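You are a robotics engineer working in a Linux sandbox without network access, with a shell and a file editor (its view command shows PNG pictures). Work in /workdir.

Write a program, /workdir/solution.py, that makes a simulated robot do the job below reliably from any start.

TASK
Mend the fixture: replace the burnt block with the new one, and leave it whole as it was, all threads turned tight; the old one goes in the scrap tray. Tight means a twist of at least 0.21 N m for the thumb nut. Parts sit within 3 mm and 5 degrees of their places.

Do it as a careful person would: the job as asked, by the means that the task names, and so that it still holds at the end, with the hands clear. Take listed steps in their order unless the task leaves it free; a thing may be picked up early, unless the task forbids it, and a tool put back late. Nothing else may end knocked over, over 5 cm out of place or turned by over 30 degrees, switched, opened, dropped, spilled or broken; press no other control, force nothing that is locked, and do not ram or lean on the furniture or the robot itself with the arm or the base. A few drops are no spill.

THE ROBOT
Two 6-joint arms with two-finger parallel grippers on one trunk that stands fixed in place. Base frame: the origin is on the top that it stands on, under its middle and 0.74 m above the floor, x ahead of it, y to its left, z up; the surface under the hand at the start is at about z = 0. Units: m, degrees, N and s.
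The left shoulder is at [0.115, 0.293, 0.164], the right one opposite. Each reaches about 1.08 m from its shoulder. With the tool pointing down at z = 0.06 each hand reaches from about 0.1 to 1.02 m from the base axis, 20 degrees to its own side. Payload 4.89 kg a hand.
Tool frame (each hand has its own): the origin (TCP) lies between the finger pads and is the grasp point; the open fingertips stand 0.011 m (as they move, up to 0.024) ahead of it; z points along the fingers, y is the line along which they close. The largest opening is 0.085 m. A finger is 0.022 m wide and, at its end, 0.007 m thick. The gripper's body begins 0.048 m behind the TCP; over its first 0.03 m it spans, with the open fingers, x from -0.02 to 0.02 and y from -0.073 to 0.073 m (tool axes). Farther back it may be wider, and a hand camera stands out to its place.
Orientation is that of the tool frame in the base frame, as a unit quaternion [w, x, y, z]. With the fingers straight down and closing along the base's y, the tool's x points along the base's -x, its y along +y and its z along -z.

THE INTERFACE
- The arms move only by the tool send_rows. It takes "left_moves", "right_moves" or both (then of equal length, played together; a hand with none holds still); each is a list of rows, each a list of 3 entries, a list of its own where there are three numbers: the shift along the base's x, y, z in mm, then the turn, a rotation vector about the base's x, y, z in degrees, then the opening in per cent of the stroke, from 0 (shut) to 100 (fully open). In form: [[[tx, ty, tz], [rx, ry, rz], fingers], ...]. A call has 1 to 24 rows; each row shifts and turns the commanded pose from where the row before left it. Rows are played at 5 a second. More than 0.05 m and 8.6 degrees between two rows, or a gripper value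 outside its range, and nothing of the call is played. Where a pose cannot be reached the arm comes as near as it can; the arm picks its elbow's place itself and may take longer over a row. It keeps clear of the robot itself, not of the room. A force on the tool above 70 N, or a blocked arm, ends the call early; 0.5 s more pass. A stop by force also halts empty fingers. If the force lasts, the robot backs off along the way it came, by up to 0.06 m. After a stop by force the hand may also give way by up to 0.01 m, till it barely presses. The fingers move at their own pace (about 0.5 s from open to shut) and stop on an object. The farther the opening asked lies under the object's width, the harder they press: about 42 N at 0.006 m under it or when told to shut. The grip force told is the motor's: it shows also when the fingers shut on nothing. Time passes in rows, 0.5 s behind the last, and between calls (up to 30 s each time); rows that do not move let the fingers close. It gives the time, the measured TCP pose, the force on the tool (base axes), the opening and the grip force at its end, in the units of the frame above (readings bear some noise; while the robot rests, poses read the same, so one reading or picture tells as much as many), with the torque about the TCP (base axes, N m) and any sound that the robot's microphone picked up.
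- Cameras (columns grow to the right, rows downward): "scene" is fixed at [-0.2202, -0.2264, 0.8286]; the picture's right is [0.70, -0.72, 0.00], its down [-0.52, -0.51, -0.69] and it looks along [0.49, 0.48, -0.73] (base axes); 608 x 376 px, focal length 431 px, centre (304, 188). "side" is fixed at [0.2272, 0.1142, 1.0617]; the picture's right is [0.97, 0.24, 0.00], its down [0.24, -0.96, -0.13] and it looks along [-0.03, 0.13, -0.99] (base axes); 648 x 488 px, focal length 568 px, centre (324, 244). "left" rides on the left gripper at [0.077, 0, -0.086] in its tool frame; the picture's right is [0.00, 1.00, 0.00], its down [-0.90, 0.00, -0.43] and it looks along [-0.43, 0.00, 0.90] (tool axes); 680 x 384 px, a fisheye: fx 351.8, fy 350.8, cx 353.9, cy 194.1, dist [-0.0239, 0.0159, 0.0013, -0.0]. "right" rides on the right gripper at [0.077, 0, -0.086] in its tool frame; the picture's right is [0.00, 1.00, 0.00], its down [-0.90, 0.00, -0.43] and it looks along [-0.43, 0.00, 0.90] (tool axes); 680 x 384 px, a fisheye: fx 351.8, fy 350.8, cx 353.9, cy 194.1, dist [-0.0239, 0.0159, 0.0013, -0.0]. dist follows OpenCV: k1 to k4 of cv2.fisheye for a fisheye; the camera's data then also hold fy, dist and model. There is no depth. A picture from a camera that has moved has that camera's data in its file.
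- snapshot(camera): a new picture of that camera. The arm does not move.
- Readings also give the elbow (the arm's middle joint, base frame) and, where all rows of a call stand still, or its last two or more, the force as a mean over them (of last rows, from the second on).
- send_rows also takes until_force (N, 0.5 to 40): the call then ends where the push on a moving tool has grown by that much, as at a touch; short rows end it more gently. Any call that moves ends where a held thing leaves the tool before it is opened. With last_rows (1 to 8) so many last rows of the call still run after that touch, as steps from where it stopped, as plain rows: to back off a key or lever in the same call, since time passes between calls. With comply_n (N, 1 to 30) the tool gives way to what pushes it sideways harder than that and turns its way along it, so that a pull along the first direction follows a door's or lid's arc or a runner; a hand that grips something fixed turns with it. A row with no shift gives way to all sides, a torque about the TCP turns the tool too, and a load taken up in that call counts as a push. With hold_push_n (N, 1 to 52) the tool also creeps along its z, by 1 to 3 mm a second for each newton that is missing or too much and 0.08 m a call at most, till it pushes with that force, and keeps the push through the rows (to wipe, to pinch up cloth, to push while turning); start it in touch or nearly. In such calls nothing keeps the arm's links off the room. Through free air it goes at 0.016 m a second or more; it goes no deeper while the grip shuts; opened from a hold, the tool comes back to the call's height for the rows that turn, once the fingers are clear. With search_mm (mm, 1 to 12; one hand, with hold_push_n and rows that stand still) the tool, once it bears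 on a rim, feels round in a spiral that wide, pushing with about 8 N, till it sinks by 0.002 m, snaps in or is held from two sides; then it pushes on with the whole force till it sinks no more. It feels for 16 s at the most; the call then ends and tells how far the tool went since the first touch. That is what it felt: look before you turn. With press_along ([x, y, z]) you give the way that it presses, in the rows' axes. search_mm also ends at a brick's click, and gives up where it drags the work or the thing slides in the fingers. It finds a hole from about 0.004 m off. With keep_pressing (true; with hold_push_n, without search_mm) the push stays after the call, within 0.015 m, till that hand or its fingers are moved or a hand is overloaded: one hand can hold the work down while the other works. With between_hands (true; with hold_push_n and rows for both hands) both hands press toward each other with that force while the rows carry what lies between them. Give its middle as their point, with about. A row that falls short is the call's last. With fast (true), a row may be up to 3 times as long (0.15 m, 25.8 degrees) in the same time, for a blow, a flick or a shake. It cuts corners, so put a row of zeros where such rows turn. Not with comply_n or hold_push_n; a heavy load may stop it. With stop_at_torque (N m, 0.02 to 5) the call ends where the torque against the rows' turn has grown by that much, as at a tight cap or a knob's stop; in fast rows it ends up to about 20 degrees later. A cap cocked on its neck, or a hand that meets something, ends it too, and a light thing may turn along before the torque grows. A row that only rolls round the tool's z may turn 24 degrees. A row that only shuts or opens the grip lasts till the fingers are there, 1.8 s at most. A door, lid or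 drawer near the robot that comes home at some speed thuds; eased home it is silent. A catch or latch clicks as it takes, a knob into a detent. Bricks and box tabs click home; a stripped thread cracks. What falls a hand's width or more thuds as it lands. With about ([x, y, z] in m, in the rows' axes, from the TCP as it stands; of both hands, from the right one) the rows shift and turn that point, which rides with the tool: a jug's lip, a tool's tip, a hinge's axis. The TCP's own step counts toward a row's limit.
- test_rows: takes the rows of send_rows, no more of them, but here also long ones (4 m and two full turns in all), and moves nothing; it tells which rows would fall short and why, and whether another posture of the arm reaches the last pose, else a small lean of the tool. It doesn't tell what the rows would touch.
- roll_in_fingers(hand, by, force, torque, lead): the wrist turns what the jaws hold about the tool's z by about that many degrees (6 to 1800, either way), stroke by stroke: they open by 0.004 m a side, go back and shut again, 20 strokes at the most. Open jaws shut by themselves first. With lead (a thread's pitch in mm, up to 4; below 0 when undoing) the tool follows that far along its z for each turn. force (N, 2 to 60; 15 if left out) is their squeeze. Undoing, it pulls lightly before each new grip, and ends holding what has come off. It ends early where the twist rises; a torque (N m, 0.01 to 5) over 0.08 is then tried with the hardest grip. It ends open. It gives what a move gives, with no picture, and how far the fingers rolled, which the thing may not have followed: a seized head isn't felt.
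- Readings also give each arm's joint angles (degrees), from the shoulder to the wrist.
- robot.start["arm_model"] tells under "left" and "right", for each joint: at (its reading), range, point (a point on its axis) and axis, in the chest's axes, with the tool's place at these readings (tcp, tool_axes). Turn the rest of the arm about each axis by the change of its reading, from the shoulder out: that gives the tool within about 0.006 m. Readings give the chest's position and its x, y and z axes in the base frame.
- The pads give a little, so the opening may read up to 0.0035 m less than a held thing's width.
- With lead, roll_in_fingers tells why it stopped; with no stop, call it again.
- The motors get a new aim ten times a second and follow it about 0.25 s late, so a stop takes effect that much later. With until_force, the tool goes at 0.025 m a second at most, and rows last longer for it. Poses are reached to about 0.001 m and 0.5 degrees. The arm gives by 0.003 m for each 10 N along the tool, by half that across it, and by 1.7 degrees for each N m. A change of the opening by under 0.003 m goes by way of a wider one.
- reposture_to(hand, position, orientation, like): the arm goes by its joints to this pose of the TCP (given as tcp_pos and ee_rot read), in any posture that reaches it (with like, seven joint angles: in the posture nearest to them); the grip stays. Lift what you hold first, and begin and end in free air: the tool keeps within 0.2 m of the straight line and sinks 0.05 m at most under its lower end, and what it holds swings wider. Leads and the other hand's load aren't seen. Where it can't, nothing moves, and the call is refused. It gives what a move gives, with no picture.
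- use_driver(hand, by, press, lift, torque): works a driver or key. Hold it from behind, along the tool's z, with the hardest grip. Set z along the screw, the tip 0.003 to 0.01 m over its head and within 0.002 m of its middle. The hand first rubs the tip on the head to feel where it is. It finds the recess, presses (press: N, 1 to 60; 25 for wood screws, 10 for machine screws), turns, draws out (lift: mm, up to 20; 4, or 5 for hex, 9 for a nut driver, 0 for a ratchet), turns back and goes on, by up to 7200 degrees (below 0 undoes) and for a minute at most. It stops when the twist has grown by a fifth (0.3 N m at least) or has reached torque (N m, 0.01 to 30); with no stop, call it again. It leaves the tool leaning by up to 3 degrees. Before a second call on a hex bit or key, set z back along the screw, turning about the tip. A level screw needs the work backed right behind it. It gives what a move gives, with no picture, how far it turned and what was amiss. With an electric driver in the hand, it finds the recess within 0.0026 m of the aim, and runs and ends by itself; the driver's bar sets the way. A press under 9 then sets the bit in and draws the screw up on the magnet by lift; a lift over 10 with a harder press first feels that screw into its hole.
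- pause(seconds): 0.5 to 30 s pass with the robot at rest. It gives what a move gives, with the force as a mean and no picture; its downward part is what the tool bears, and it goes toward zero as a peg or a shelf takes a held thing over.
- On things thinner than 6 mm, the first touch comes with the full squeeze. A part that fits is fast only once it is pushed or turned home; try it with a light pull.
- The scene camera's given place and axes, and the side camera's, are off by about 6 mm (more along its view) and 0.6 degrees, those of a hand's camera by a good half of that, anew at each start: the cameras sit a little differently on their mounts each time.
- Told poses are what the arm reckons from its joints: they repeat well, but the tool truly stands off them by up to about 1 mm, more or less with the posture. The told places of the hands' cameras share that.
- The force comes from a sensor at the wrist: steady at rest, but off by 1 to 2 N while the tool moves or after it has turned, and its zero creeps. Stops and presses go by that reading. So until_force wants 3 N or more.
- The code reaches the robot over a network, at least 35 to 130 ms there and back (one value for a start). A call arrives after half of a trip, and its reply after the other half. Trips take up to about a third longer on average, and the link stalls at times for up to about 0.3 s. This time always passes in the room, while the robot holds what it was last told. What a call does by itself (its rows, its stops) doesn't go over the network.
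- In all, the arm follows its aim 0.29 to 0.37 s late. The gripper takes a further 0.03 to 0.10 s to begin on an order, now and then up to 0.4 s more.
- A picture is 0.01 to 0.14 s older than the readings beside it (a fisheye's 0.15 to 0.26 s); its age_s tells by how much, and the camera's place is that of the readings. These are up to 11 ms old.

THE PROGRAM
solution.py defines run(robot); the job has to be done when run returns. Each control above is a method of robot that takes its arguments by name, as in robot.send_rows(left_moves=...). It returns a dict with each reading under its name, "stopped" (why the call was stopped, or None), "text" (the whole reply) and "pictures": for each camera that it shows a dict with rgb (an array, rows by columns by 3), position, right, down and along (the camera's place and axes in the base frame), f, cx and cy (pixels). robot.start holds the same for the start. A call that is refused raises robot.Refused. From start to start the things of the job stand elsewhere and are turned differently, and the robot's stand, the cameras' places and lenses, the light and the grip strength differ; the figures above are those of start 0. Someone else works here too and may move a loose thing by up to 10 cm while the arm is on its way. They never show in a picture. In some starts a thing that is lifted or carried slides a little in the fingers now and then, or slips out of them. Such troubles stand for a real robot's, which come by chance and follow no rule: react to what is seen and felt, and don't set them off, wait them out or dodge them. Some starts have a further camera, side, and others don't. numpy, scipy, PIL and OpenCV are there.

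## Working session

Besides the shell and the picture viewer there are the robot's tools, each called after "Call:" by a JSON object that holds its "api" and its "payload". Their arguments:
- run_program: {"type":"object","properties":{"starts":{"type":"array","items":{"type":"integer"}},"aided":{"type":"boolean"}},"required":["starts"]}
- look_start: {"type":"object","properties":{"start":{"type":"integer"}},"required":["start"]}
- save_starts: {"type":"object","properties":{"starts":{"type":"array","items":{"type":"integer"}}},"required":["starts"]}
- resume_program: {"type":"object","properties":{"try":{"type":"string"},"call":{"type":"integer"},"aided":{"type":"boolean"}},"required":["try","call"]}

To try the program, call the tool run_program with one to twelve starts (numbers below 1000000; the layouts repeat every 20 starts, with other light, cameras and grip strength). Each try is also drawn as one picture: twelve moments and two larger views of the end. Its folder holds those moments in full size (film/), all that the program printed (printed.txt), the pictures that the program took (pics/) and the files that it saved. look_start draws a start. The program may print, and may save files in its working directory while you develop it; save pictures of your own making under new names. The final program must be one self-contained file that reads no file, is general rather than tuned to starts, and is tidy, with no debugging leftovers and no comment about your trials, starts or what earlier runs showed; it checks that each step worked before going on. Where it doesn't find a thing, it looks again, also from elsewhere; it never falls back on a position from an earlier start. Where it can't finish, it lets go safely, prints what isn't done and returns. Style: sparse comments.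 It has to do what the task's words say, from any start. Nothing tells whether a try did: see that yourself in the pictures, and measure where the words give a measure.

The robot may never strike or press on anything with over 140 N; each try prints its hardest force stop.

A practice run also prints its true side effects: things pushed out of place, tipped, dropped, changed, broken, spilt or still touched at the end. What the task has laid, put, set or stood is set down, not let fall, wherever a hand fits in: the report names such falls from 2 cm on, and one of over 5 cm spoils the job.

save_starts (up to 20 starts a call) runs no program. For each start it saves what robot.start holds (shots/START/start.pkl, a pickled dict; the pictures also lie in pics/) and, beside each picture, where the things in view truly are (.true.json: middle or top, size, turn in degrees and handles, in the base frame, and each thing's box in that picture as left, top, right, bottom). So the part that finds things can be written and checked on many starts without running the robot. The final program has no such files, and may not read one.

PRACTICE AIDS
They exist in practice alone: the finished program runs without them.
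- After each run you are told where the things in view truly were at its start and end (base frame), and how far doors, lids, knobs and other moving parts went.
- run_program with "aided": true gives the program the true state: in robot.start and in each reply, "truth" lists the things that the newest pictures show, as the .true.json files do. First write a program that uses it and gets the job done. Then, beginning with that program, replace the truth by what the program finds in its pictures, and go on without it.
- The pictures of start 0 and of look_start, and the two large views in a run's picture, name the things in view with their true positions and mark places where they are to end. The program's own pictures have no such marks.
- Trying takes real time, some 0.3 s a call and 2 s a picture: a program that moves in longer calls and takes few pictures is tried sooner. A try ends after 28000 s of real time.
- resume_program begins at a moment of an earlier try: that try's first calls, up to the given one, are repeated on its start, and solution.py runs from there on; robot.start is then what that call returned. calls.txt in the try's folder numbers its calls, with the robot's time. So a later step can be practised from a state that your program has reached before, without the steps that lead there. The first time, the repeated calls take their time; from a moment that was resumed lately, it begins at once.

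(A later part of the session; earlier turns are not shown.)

View /workdir/v/scene0.png

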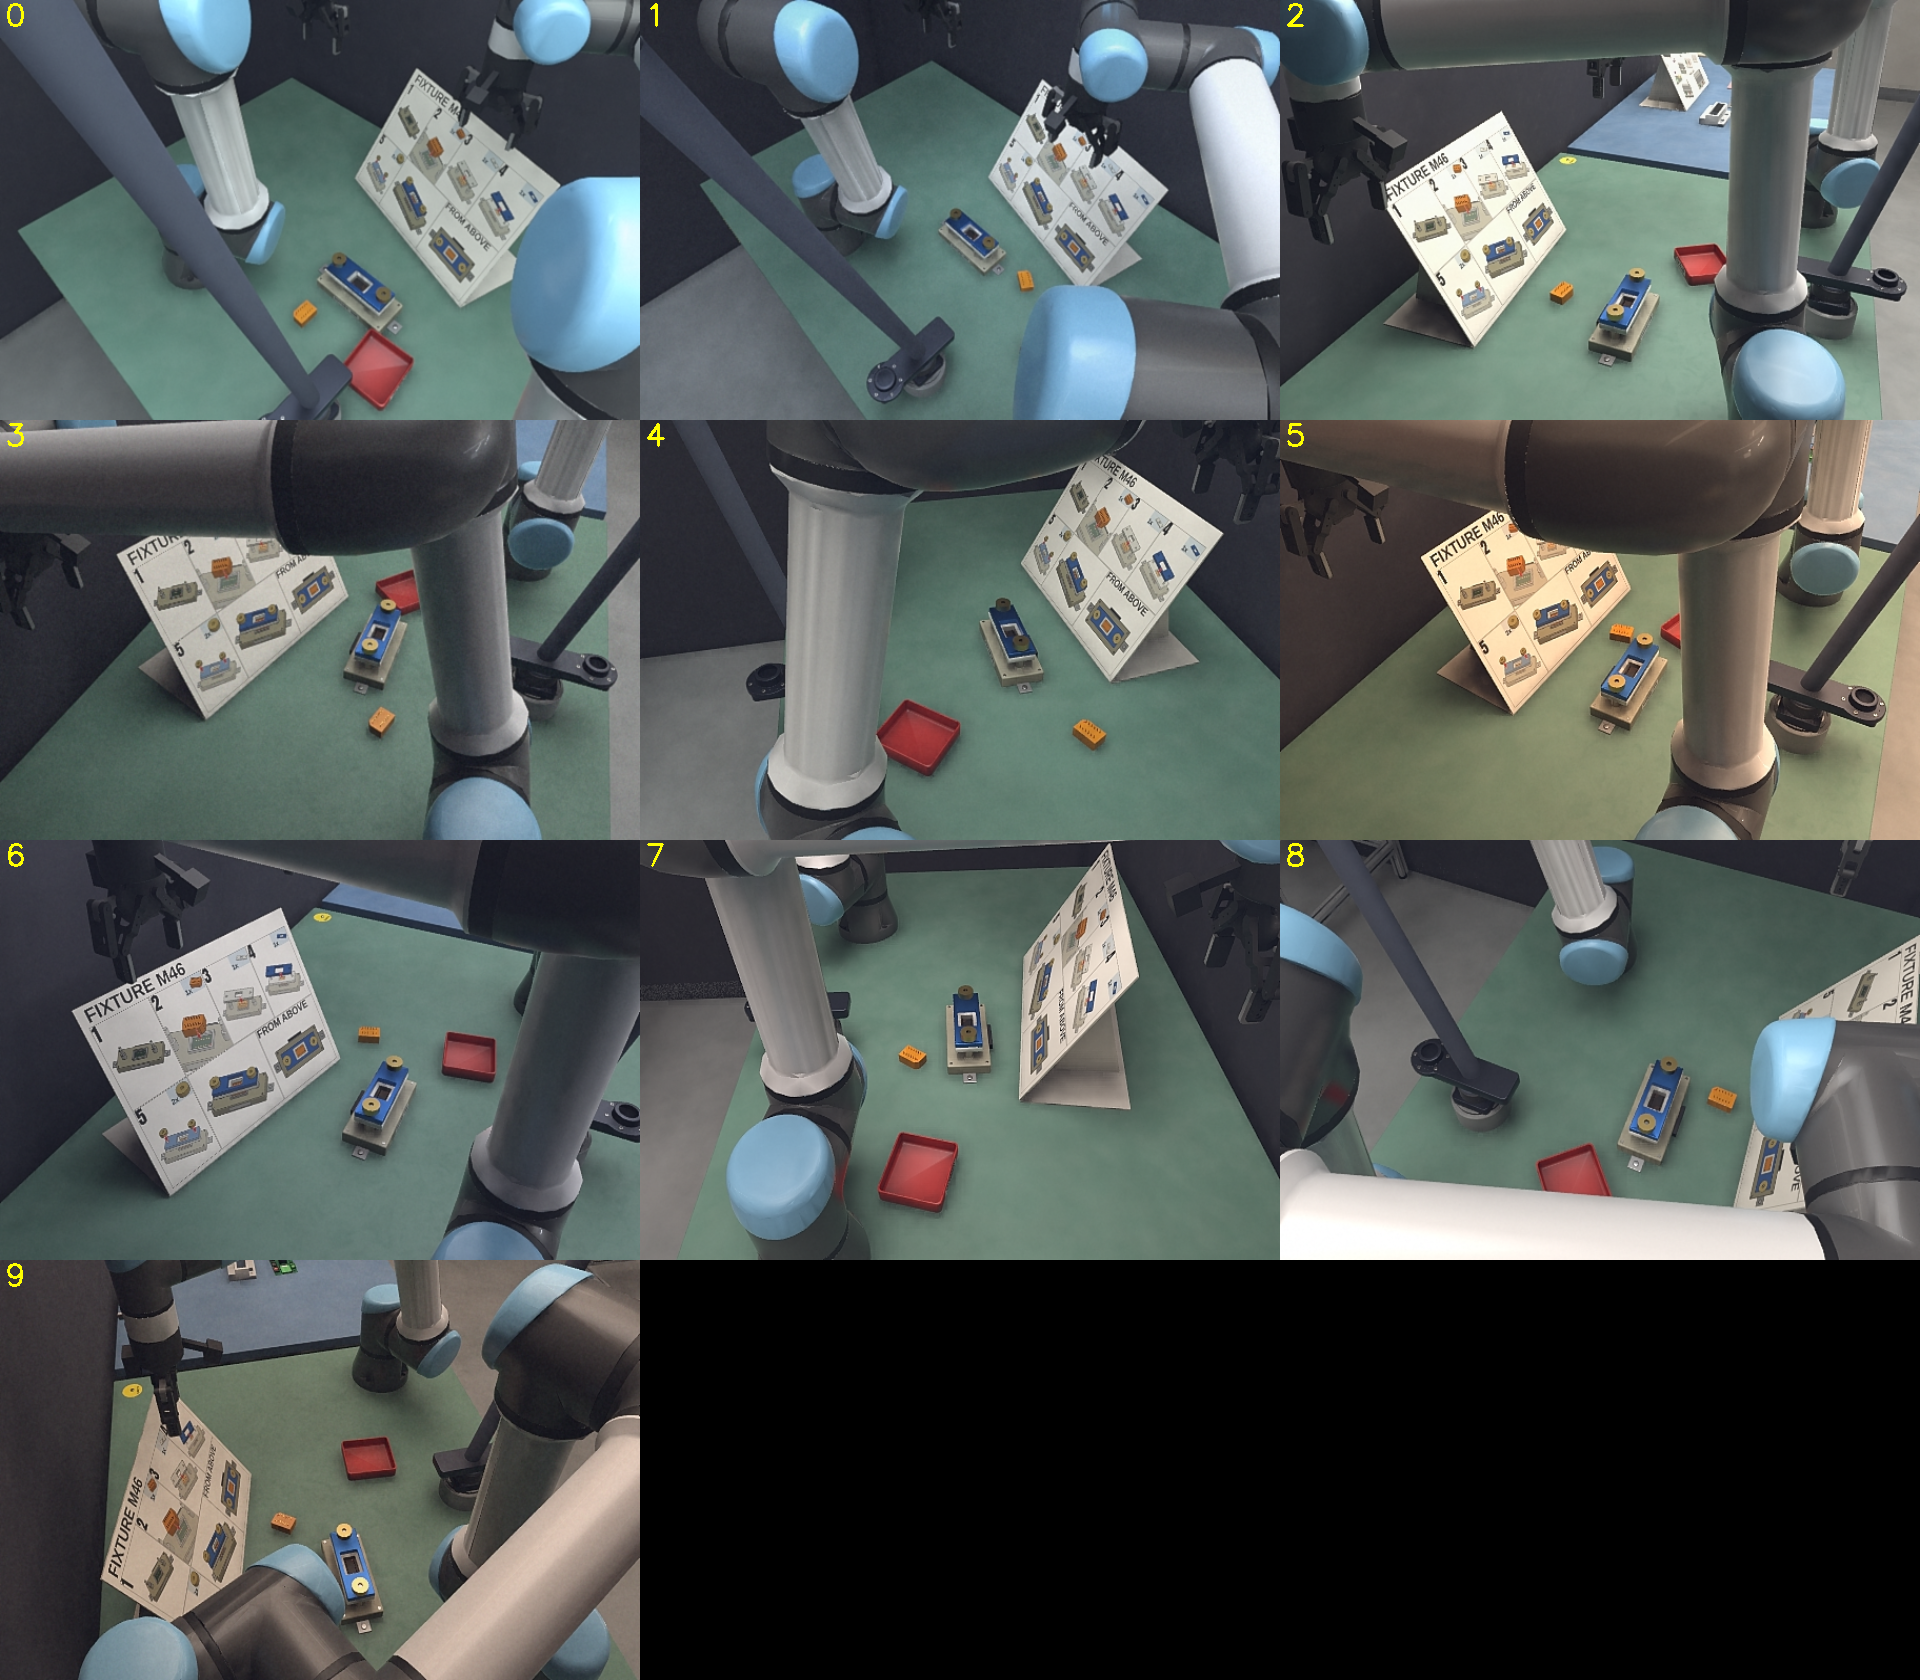

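View /workdir/v/side1.png

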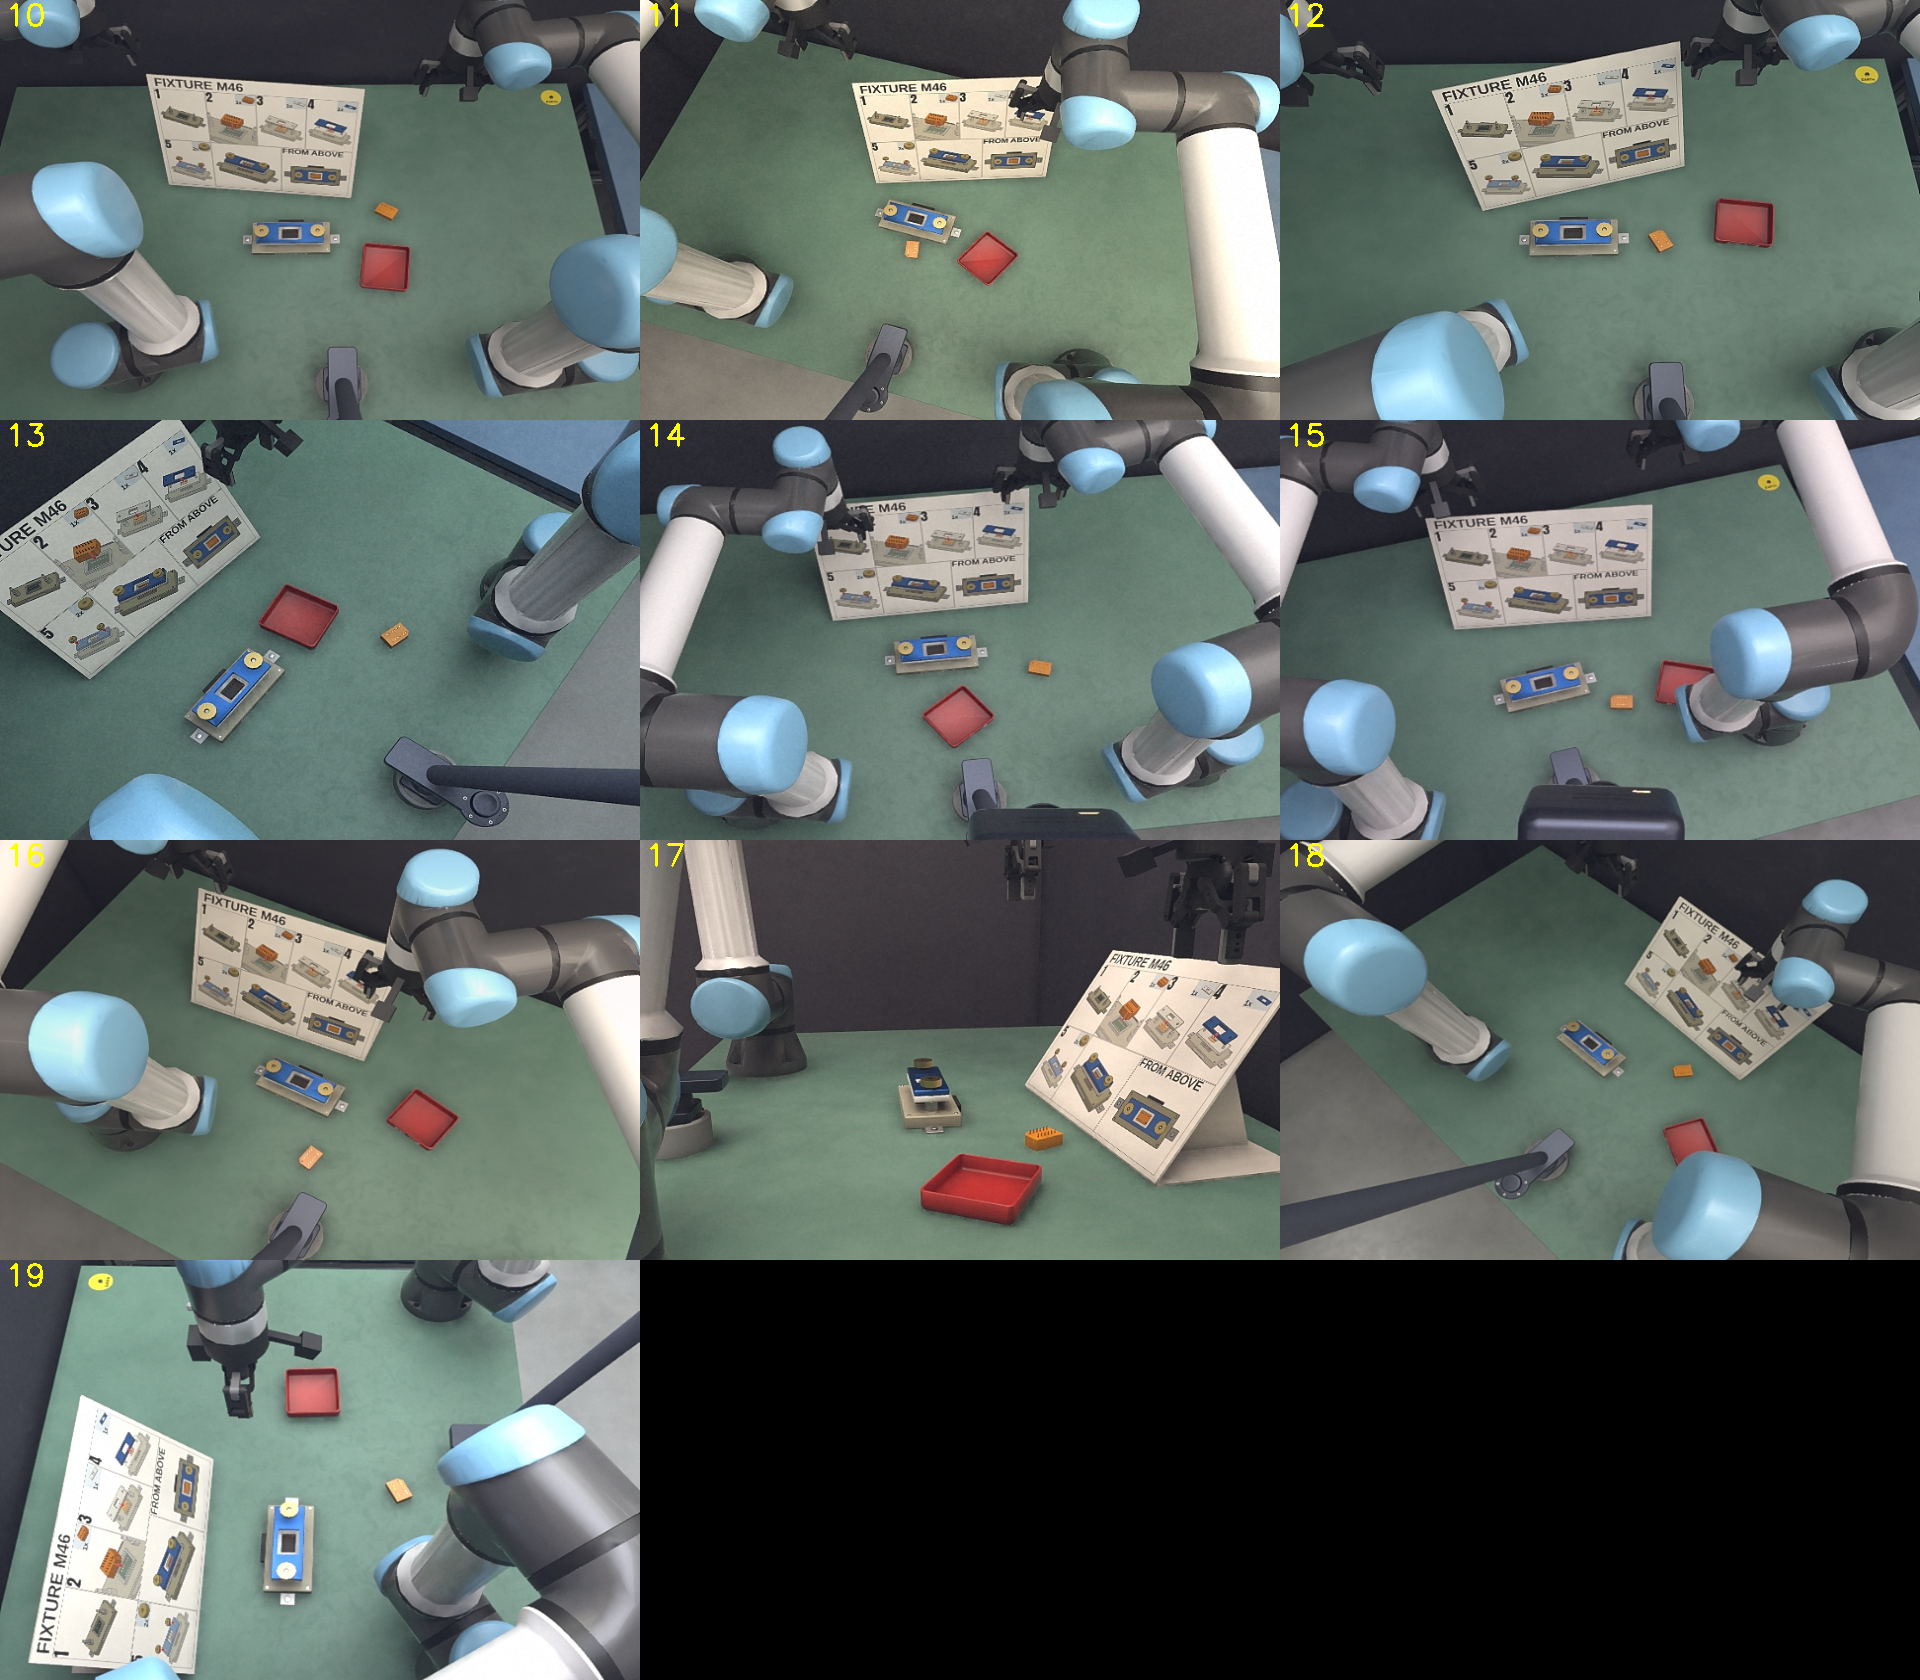

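```bash
cd /workdir; mkdir -p dev; cat > dev/base.py <<'E'
import numpy as np, cv2, pickle
from scipy.spatial.transform import Rotation as Rot
np.set_printoptions(precision=4,suppress=True,linewidth=160)
def down(yaw,tilt=0):
    return Rot.from_euler('z',yaw,degrees=True)*Rot.from_euler('y',-tilt,degrees=True)*Rot.from_quat([0,1,0,0])
class H:
    def __init__(s,robot,side):
        s.r=robot; s.side=side; s.last=robot.start; s.open=min(100,s.last[side+'_width']/0.085*100); s.n=0
    @property
    def p(s): return np.array(s.last[s.side+'_tcp_pos'])
    @property
    def R(s):
        w,x,y,z=s.last[s.side+'_ee_rot']; return Rot.from_quat([x,y,z,w])
    def show(s,tag):
        l=s.last;k=s.side+'_'
        e=(s.R*down(0).inv()).as_euler('xyz',degrees=True)
        extra=[t for t in l['text'].split('\n') if not t.startswith(('left_','right_','chest','time'))]
        print(f"{tag:14s} t={l['time']:.1f} p={s.p} e={e.round(2)} F={l[k+'force']} T={l[k+'ft_torque']} w={l[k+'width']} g={l[k+'gripper_force']} j7={l[k+'joint angles'][6]} stop={l['stopped']} {extra}")
    def rows(s,rows,tag='rows',**kw):
        s.last=s.r.send_rows(**{s.side+'_moves':rows},**kw); s.open=rows[-1][2]; s.show(tag); return s.last
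    def go(s,p,R=None,open=None,step=0.04,tag='go',still=0,**kw):
        R=s.R if R is None else R
        o=s.open if open is None else open
        d=np.array(p)-s.p; rv=(R*s.R.inv()).as_rotvec(degrees=True)
        n=int(max(1,np.ceil(np.linalg.norm(d)/step),np.ceil(np.linalg.norm(rv)/8)))
        rows=[[(d/n*1000).tolist(),(rv/n).tolist(),o]]*n+[[[0,0,0],[0,0,0],o]]*still
        for i in range(0,len(rows),24):
            s.rows(rows[i:i+24],tag,**kw)
            if s.last['stopped']: break
        return s.last
    def grip(s,o,n=1):
        return s.rows([[[0,0,0],[0,0,0],o]]*n,'grip')
    def snap(s,name,cam=None):
        cam=cam or s.side
        r=s.r.snapshot(camera=cam); pic=r['pictures'][cam]
        pickle.dump(dict(pic=pic,p=s.p,q=s.R.as_quat(),w=s.last[s.side+'_width'],truth=r.get('truth')),open(f'shot_{name}.pkl','wb'))
        return r
def things(r,name):
    return [t for t in r['truth'] if t['name']==name]
E
cat > dev/e1.py <<'E'
def run(robot):
    h=H(robot,'right'); st=robot.start
    print(st['truth'])
    F=np.array(things(st,'nest frame')[0]['centre']); B=np.array(things(st,'new block')[0]['centre']); L=np.array(things(st,'fixture leaflet')[0]['centre'])
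    r=h.go([0.35,-0.1,0.36],down(0)); print(r.keys(), list(r['pictures'])); print(r['text'])
    r=h.snap('over'); print(r.keys(), r['text'])
    h.go(B+[0,0,0.06],down(0)); h.snap('b0')
    h.go(B+[0,0,0.035],down(28)); h.snap('b1')
    h.go(B+[0,0,0.035],down(118)); h.snap('b2')
    h.go(B+[0,0,0.06],down(28))
    h.go(B+[0,0,0.035],down(-62)); h.snap('b3')
    h.go(B+[0,0,0.2],down(0))
    h.go(F+[0,0,0.12],down(0)); h.snap('f0')
    h.go(F+[0,0,0.05],down(0)); h.snap('f1')
    h.go(F+[-0.03,0,0.05],down(0,35)); 
    h.go(F+[-0.05,0,0.0],down(0,35)); h.snap('f2')
    h.go(F+[-0.05,0,0.08],down(0,0))
    h.go(F+[0,0,0.05],down(90)); h.snap('f3')
    h.go(F+[0,-0.09,0.05],down(90,35)); 
    h.go(F+[0,-0.1,0.0],down(90,35)); h.snap('f4')
    h.go(F+[0,-0.1,0.15],down(0,0))
    h.go([L[0]-0.10,L[1]-0.12,0.2],down(0,25)); h.snap('l0')
    h.go([L[0]-0.07,L[1]-0.03,0.2],down(0,25)); h.snap('l1')
    h.go([L[0]-0.05,L[1]+0.04,0.19],down(0,25)); h.snap('l2')
    h.go([L[0]-0.12,L[1]-0.12,0.2],down(0,25))
    h.go([L[0]-0.10,L[1]-0.13,0.1],down(0,15)); h.snap('l3')
    h.go([L[0]-0.15,L[1]-0.12,0.3],down(0,0))
E
cat dev/base.py dev/e1.py > solution.py
```

```text
(no output)
```

Call:
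{"api": "run_program", "payload": {"starts": [4], "aided": true}}

```text
start 4: the program ran to its end; ended at 46 s after 36 calls; force stops 0; side effects: none; picture: runs/002_start4/film.png
truly, at the start (base frame, m): new block middle [0.409, -0.123, 0.012], turned 118.0 degrees; guide plate middle [0.34, 0.1, 0.045], turned -90.0 degrees; nest frame middle [0.34, 0.1, 0.055], turned -90.0 degrees; thumb nut middle [0.34, 0.158, 0.068], turned -90.0 degrees; thumb nut middle [0.34, 0.042, 0.068], turned -90.0 degrees; burnt block middle [0.34, 0.1, 0.034], turned -90.0 degrees; head scrap top [0.134, -0.072, 0.004], turned 139.0 degrees; fixture leaflet middle [0.573, 0.201, 0.133], turned -85.0 degrees
truly, at the end (base frame, m): new block middle [0.409, -0.123, 0.012], turned 118.0 degrees; guide plate middle [0.34, 0.1, 0.045], turned -90.0 degrees; nest frame middle [0.34, 0.1, 0.055], turned -90.0 degrees; thumb nut middle [0.34, 0.158, 0.068], turned -90.0 degrees; thumb nut middle [0.34, 0.042, 0.068], turned -90.0 degrees; burnt block middle [0.34, 0.1, 0.034], turned -90.0 degrees; head scrap top [0.134, -0.072, 0.004], turned 139.0 degrees; fixture leaflet middle [0.573, 0.201, 0.133], turned -85.0 degrees; scrap tray middle [0.134, -0.072, 0.013], turned 139.0 degrees
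2, 0.3] T=[0.18, -0.03, 0.09] w=0.0851 g=0.1 j7=60.9 stop=None ["right joints allow a turn about the tool's z of: [110.0, -230.0]"]
go             t=26.6 p=[0.2897 0.0997 0.1343] e=[-0.12 -0.23  0.23] F=[0.1, 0.2, -0.6] T=[-0.04, -0.01, 0.02] w=0.0851 g=0.0 j7=52.4 stop=None ["right joints allow a turn about the tool's z of: [120.0, -220.0]"]
go             t=29.8 p=[0.3406 0.1001 0.1057] e=[ 0.08  0.24 89.84] F=[-2.5, 3.0, 2.3] T=[-0.37, -0.35, -0.06] w=0.0851 g=0.1 j7=-41.2 stop=None ["right joints allow a turn about the tool's z of: [210.0, -130.0]"]
go             t=31.7 p=[0.3395 0.0101 0.1053] e=[ -0.44 -35.23  90.31] F=[-0.5, 2.3, 1.6] T=[-0.31, -0.02, -0.09] w=0.0851 g=0.0 j7=-58.4 stop=None ["right joints allow a turn about the tool's z of: [230.0, -110.0]"]
go             t=32.8 p=[ 0.3403 -0.      0.0547] e=[  0.44 -34.82  89.95] F=[-0.7, 2.3, 2.5] T=[-0.34, -0.07, -0.09] w=0.0851 g=0.1 j7=-60.1 stop=None ["right joints allow a turn about the tool's z of: [230.0, -110.0]"]
go             t=36.1 p=[ 0.3405 -0.      0.2047] e=[-0.11  0.11 -0.11] F=[0.0, 0.5, -0.2] T=[-0.08, -0.04, 0.02] w=0.0851 g=0.0 j7=41.0 stop=None ["right joints allow a turn about the tool's z of: [130.0, -210.0]"]
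go             t=37.8 p=[0.4723 0.0815 0.2   ] e=[ -0.32 -24.96  -0.16] F=[0.0, -0.8, -0.3] T=[0.15, -0.06, 0.06] w=0.0851 g=0.1 j7=42.7 stop=None ["right joints allow a turn about the tool's z of: [130.0, -210.0]"]
go             t=39.3 p=[0.503  0.1702 0.1999] e=[  0.04 -24.96   0.34] F=[-0.8, -1.0, 0.1] T=[0.16, -0.15, 0.05] w=0.0851 g=0.1 j7=45.6 stop=None ["right joints allow a turn about the tool's z of: [130.0, -220.0]"]
go             t=40.5 p=[0.5232 0.2411 0.1897] e=[ -0.07 -24.96  -0.22] F=[0.0, -0.7, 0.3] T=[0.1, -0.03, 0.06] w=0.0851 g=0.0 j7=48.6 stop=None ["right joints allow a turn about the tool's z of: [120.0, -220.0]"]
go             t=42.4 p=[0.4534 0.0815 0.2005] e=[  0.25 -25.29  -0.06] F=[0.0, -0.8, -0.4] T=[0.12, -0.06, 0.04] w=0.0851 g=0.1 j7=43.5 stop=None ["right joints allow a turn about the tool's z of: [130.0, -210.0]"]
go             t=43.8 p=[0.4728 0.0707 0.1004] e=[  0.  -14.7   0. ] F=[0.2, -0.2, 0.6] T=[0.01, 0.04, 0.03] w=0.0851 g=0.1 j7=40.6 stop=None ["right joints allow a turn about the tool's z of: [130.0, -210.0]"]
go             t=45.9 p=[0.4226 0.0811 0.3   ] e=[ 0.11 -0.23 -0.  ] F=[-0.3, 0.0, -0.3] T=[0.0, -0.04, 0.01] w=0.0851 g=0.1 j7=41.6 stop=None ["right joints allow a turn about the tool's z of: [130.0, -210.0]"]
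```

```bash
cd /workdir; ls runs/002_start4 runs/002_start4/pics; head -c 7000 runs/002_start4/printed.txt; head -20 runs/002_start4/calls.txt
```

```text
runs/002_start4:
calls.txt
film
film.png
pics
printed.txt
shot_b0.pkl
shot_b1.pkl
shot_b2.pkl
shot_b3.pkl
shot_f0.pkl
shot_f1.pkl
shot_f2.pkl
shot_f3.pkl
shot_f4.pkl
shot_l0.pkl
shot_l1.pkl
shot_l2.pkl
shot_l3.pkl
shot_over.pkl
solution.py

runs/002_start4/pics:
000_left.json
000_left.png
000_right.json
000_right.png
000_scene.json
000_scene.png
000_side.json
000_side.png
002_right.json
002_right.png
004_right.json
004_right.png
007_right.json
007_right.png
009_right.json
009_right.png
013_right.json
013_right.png
017_right.json
017_right.png
019_right.json
019_right.png
023_right.json
023_right.png
027_right.json
027_right.png
030_right.json
030_right.png
034_right.json
034_right.png
036_right.json
036_right.png
038_right.json
038_right.png
042_right.json
042_right.png
[{'name': 'new block', 'centre': [0.409, -0.123, 0.012], 'size': [0.044, 0.03, 0.024], 'yaw': 118.0, 'tilt': 0, 'foot_top_z': [0.0, 0.024]}, {'name': 'guide plate', 'centre': [0.34, 0.1, 0.045], 'size': [0.14, 0.05, 0.01], 'yaw': -90.0, 'tilt': 0, 'foot_top_z': [0.04, 0.05]}, {'name': 'nest frame', 'centre': [0.34, 0.1, 0.055], 'size': [0.14, 0.05, 0.01], 'yaw': -90.0, 'tilt': 0, 'foot_top_z': [0.05, 0.06]}, {'name': 'thumb nut', 'centre': [0.34, 0.158, 0.068], 'size': [0.03, 0.03, 0.016], 'yaw': -90.0, 'tilt': 0, 'foot_top_z': [0.06, 0.076]}, {'name': 'thumb nut', 'centre': [0.34, 0.042, 0.068], 'size': [0.03, 0.03, 0.016], 'yaw': -90.0, 'tilt': 0, 'foot_top_z': [0.06, 0.076]}, {'name': 'burnt block', 'centre': [0.34, 0.1, 0.034], 'size': [0.044, 0.03, 0.024], 'yaw': -90.0, 'tilt': 0, 'foot_top_z': [0.022, 0.046]}, {'name': 'head scrap', 'top': [0.134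, -0.072, 0.004], 'size': [0.104, 0.094], 'yaw': 139.0}, {'name': 'fixture leaflet', 'centre': [0.573, 0.201, 0.133], 'size': [0.42, 0.193, 0.265], 'yaw': -85.0, 'tilt': 0, 'foot_top_z': [0.0, 0.265]}]
go             t=2.0 p=[ 0.35   -0.1004  0.3601] e=[ 0.11 -0.23 -0.  ] F=[-0.1, 0.3, 0.5] T=[-0.03, 0.0, -0.01] w=0.0851 g=0.1 j7=29.7 stop=None ["right joints allow a turn about the tool's z of: [140.0, -200.0]"]
dict_keys(['stopped', 'text', 'time', 'left_tcp_pos', 'left_ee_rot', 'left_force', 'left_ft_torque', 'left_width', 'left_gripper_force', 'left_joint angles', 'left_elbow', 'right_tcp_pos', 'right_ee_rot', 'right_force', 'right_ft_torque', 'right_width', 'right_gripper_force', 'right_joint angles', 'right_elbow', "right joints allow a turn about the tool's z of", 'chest position', 'chest axes', 'truth', 'pictures']) []
time: 2.0
left_tcp_pos: [0.5872, 0.3374, 0.2956]
left_ee_rot: [0.0, 0.0, 1.0, 0.0]
left_force: [-0.6, -0.4, 0.2]
left_ft_torque: [0.02, -0.06, 0.02]
left_width: 0.0851
left_gripper_force: 0.0
left_joint angles: [-5.7, 3.8, 0.0, 93.6, 97.4, 90.0, -5.7]
left_elbow: [0.0881, 0.4161, 0.5881]
right_tcp_pos: [0.35, -0.1004, 0.3601]
right_ee_rot: [0.002, 0.0, 1.0, 0.001]
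right_force: [-0.1, 0.3, 0.5]
right_ft_torque: [-0.03, 0.0, -0.01]
right_width: 0.0851
right_gripper_force: 0.1
right_joint angles: [29.7, -11.1, 0.0, 98.1, 87.2, 90.0, 29.7]
right_elbow: [-0.015, -0.4549, 0.5809]
right joints allow a turn about the tool's z of: [140.0, -200.0]
chest position: [-0.0, 0.0, 0.1641]
chest axes: [[1.0, -0.0001, 0.0], [0.0001, 1.0, 0.0], [0.0, 0.0, 1.0]]
dict_keys(['stopped', 'text', 'taken', 'truth', 'pictures']) taken
go             t=4.5 p=[ 0.4089 -0.1227  0.0726] e=[0.   0.23 0.  ] F=[0.0, 0.0, 0.2] T=[0.0, -0.02, 0.02] w=0.0851 g=0.0 j7=23.4 stop=None ["right joints allow a turn about the tool's z of: [150.0, -190.0]"]
go             t=6.1 p=[ 0.4091 -0.1224  0.0462] e=[-0.06  0.25 28.02] F=[-1.0, 1.1, 1.4] T=[-0.12, -0.16, -0.03] w=0.0851 g=0.1 j7=-4.5 stop=None ["right joints allow a turn about the tool's z of: [180.0, -170.0]"]
go             t=9.4 p=[ 0.4088 -0.1239  0.0478] e=[  0.     0.   117.74] F=[-2.1, 3.5, 2.2] T=[-0.42, -0.28, -0.09] w=0.0851 g=0.0 j7=-94.5 stop=None ["right joints allow a turn about the tool's z of: [270.0, -80.0]"]
go             t=12.7 p=[ 0.4096 -0.1233  0.0714] e=[-0.06 -0.22 28.35] F=[-0.6, 1.2, 0.2] T=[-0.14, -0.08, -0.03] w=0.0851 g=0.1 j7=-5.0 stop=None ["right joints allow a turn about the tool's z of: [180.0, -170.0]"]
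go             t=15.8 p=[ 0.4079 -0.1231  0.0476] e=[ -0.26  -0.02 -62.26] F=[1.0, -2.0, -1.1] T=[0.22, 0.07, 0.07] w=0.0851 g=0.1 j7=85.7 stop=None ["right joints allow a turn about the tool's z of: [90.0, -260.0]"]
go             t=18.3 p=[ 0.4081 -0.1232  0.2127] e=[ 0.   -0.11  0.  ] F=[-0.2, 0.5, -0.7] T=[-0.03, -0.05, 0.0] w=0.0851 g=0.0 j7=23.4 stop=None ["right joints allow a turn about the tool's z of: [150.0, -190.0]"]
go             t=20.4 p=[0.3403 0.1002 0.1746] e=[-0.    0.11 -0.11] F=[0.3, 0.4, -0.2] T=[-0.07, 0.01, 0.03] w=0.0851 g=0.0 j7=48.6 stop=None ["right joints allow a turn about the tool's z of: [120.0, -220.0]"]
go             t=21.6 p=[0.3406 0.1006 0.1056] e=[ 0.23  0.34 -0.11] F=[-0.1, -0.1, 0.3] T=[0.02, -0.05, 0.02] w=0.0851 g=0.0 j7=48.5 stop=None ["right joints allow a turn about the tool's z of: [120.0, -220.0]"]
go             t=23.6 p=[0.3105 0.0996 0.1045] e=[ -0.13 -35.17   0.4 ] F=[0.2, -1.2, 0.2] T=[0.19, -0.01, 0.11] w=0.0851 g=0.0 j7=57.9 stop=None ["right joints allow a turn about the tool's z of: [110.0, -230.0]"]
go             t=24.8 p=[0.2901 0.1    0.0559] e=[  0.04 -35.17  -0.13] F=[-0.4, -1.2, 0.3] T=[0.18, -0.03, 0.09] w=0.0851 g=0.1 j7=60.9 stop=None ["right joints allow a turn about the tool's z of: [110.0, -230.0]"]
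go             t=26.6 p=[0.2897 0.0997 0.1343] e=[-0.12 -0.23  0.23] F=[0.1, 0.2, -0.6] T=[-0.04, -0.01, 0.02] w=0.0851 g=0.0 j7=52.4 stop=None ["right joints allow a turn about the tool's z of: [120.0, -220.0]"]
go             t=29.8 p=[0.3406 0.1001 0.1057] e=[ 0.08  0.24 89.84] F=[-2.5, 3.0, 2.3] T=[-0.37, -0.35, -0.06] w=0.0851 g=0.1 j7=-41.2 stop=None ["right joints allow a turn about the tool's z of: [210.0, -130.0]"]
go             t=31.7 p=[0.3395 0.0101 0.1053] e=[ -0.44 -35.23  90.31] F=[-0.5, 2.3, 1.6] T=[-0.31, -0.02, -0.09] w=0.0851 g=0.0 j7=-58.4 stop=None ["right joints allow a turn about the tool's z of: [230.0, -110.0]"]
go             t=32.8 p=[ 0.3403 -0.      0.0547] e=[  0.44 -34.82  89.95] F=[-0.7, 2.3, 2.5] T=[-0.34, -0.07, -0.09] w=0.0851 g=0.1 j7=-60.1 stop=None ["right joints allow a turn about the tool's z of: [230.0, -110.0]"]
go             t=36.1 p=[ 0.3405 -0.      0.2047] e=[-0.11  0.11 -0.11] F=[0.0, 0.5, -0.2] T=[-0.08, -0.04, 0.02] w=0.0851 g=0.0 j7=41.0 stop=None ["right joints allow a turn about the tool's z of: [130.0, -210.0]"]
go             t=37.8 p=[0.4723 0.0815 0.2   ] e=[ -0.32 -24.96  -0.16] F=[0.0, -0.8, -0.3] T=[0.15, -0.06, 0.06] w=0.0851 g=0.1 j7=42.7 stop=None ["right joints allow a turn about the tool's z of: [130.0, -210.0]"]
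go             t=39.3 p=[0.503  0.1702 0.1999] e=[  0.04 -24.96   0.34] F=[-0.8, -1.0, 0.1] T=[0.16, -0.15, 0.05] w=0.0851 g=0.1 j7=45.6 stop=None ["right joints allow a turn about the tool's z of: [130.0, -220.0]"]
go             t=40.5 p=[0.5232 0.2411 0.1897] e=[ -0.07 -24.96  -0.22] F=[0.0, -0.7, 0.3] T=[0.1, -0.03, 0.06] w=0.0851 g=0.0 j7=48.6 stop=None ["right joints allow a turn about the tool's z of: [120.0, -220.0]"]
go             t=42.4 p=[0.4534 0.0815 0.2005] e=[  0.25 -25.29  -0.06] F=[0.0, -0.8, -0.4] T=[0.12, -0.06, 0.04] w=0.0851 g=0.1 j7=43.5 stop=None ["right joints allow a turn about the tool's z of: [130.0, -210.0]"]
go             t=43.8 p=[0.4728 0.0707 0.1004] e=[  0.  -14.7   0. ] F=[0.2, -0.2, 0.6] T=[0.01, 0.04, 0.03] w=0.0851 g=0.1 j7=40.6 stop=None ["right joints allow a turn about the tool's z of: [130.0, -210.0]"]
go             t=45.9 p=[0.4226 0.0811 0.3   ] e=[ 0.11 -0.23 -0.  ] F=[-0.3, 0.0, -0.3] T=[0.0, -0.04, 0.01] w=0.0851 g=0.1 j7=41.6 stop=None ["right joints allow a turn a1 2.0 s send_rows
2 2.1 s snapshot
3 4.5 s send_rows
4 4.6 s snapshot
5 6.1 s send_rows
6 6.2 s snapshot
7 9.4 s send_rows
8 9.5 s snapshot
9 12.7 s send_rows
10 15.8 s send_rows
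11 15.9 s snapshot
12 18.3 s send_rows
13 20.4 s send_rows
14 20.4 s snapshot
15 21.6 s send_rows
16 21.7 s snapshot
17 23.6 s send_rows
18 24.8 s send_rows
19 24.9 s snapshot
20 26.6 s send_rows
```

View /workdir/runs/002_start4/film.png

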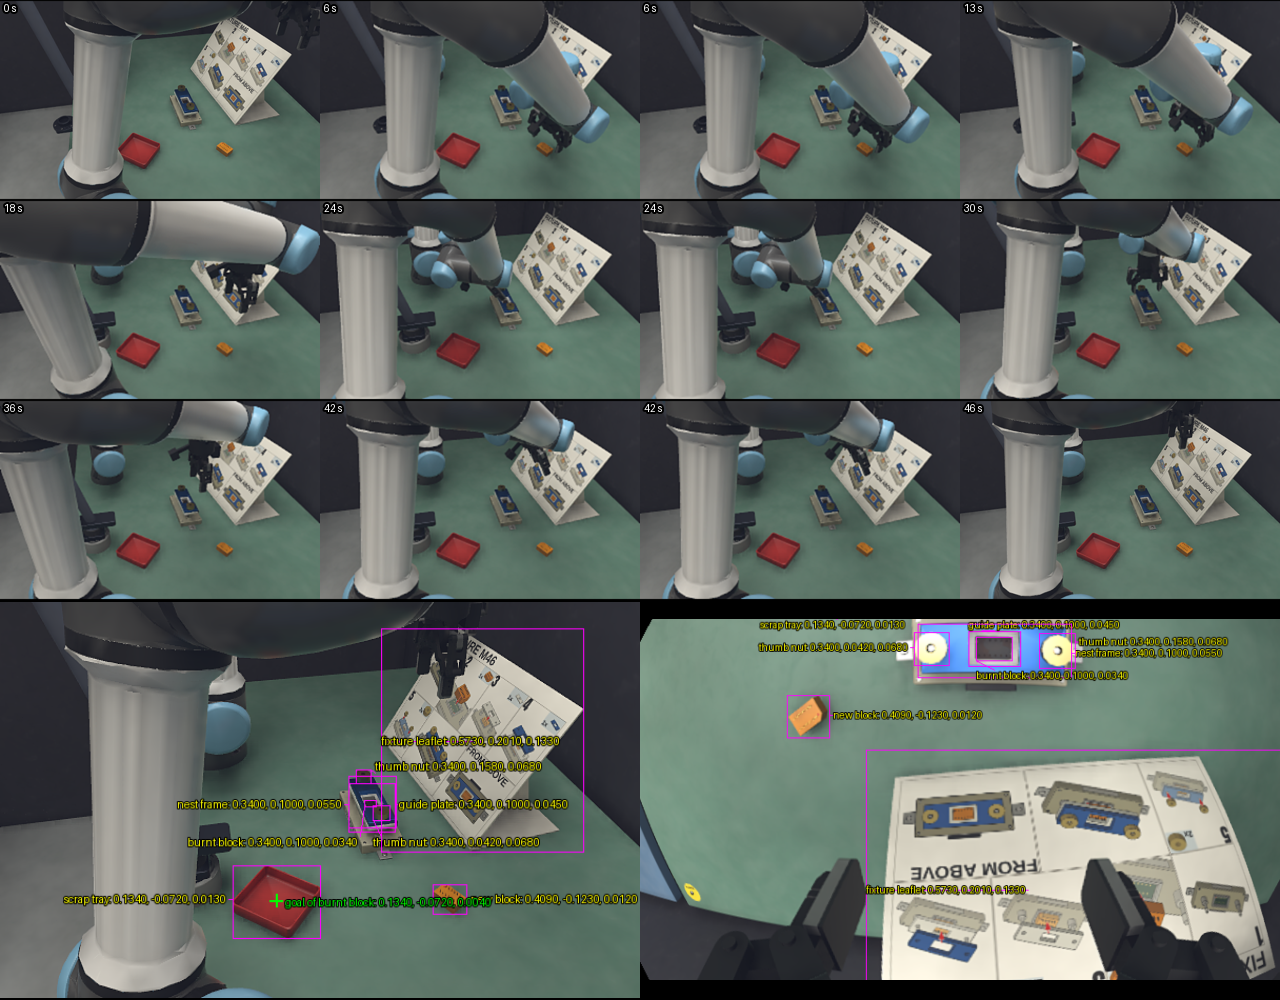

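```bash
cd /workdir; cat > m.py <<'E'
import sys,pickle,cv2,numpy as np,glob
# usage: m.py run cols scale names...
run=glob.glob(f'runs/{int(sys.argv[1]):03d}_*')[0]; cols=int(sys.argv[2]); sc=float(sys.argv[3]); ims=[]
for n in sys.argv[4:]:
    if n[0].isdigit(): im=cv2.imread(glob.glob(f'{run}/pics/{n}*.png')[0])
    else: im=pickle.load(open(f'{run}/shot_{n}.pkl','rb'))['pic']['rgb'][:,:,::-1]
    if im.shape[1]==680: im=im[::-1,::-1]
    im=cv2.resize(np.ascontiguousarray(im),(int(680*sc),int(384*sc)),interpolation=cv2.INTER_CUBIC); cv2.putText(im,n,(5,20),0,0.7,(0,255,255),2); ims.append(im)
while len(ims)%cols: ims.append(ims[0]*0)
cv2.imwrite('v/m.png',np.vstack([np.hstack(ims[i:i+cols]) for i in range(0,len(ims),cols)]))
E
python3 m.py 2 2 1.4 l0 l1 l2 l3; mv v/m.png v/m1.png; python3 m.py 2 2 1.4 over f0 f1 f2 f3 f4; mv v/m.png v/m2.png; python3 m.py 2 2 1.4 b0 b1 b2 b3
```

```text
(no output)
```

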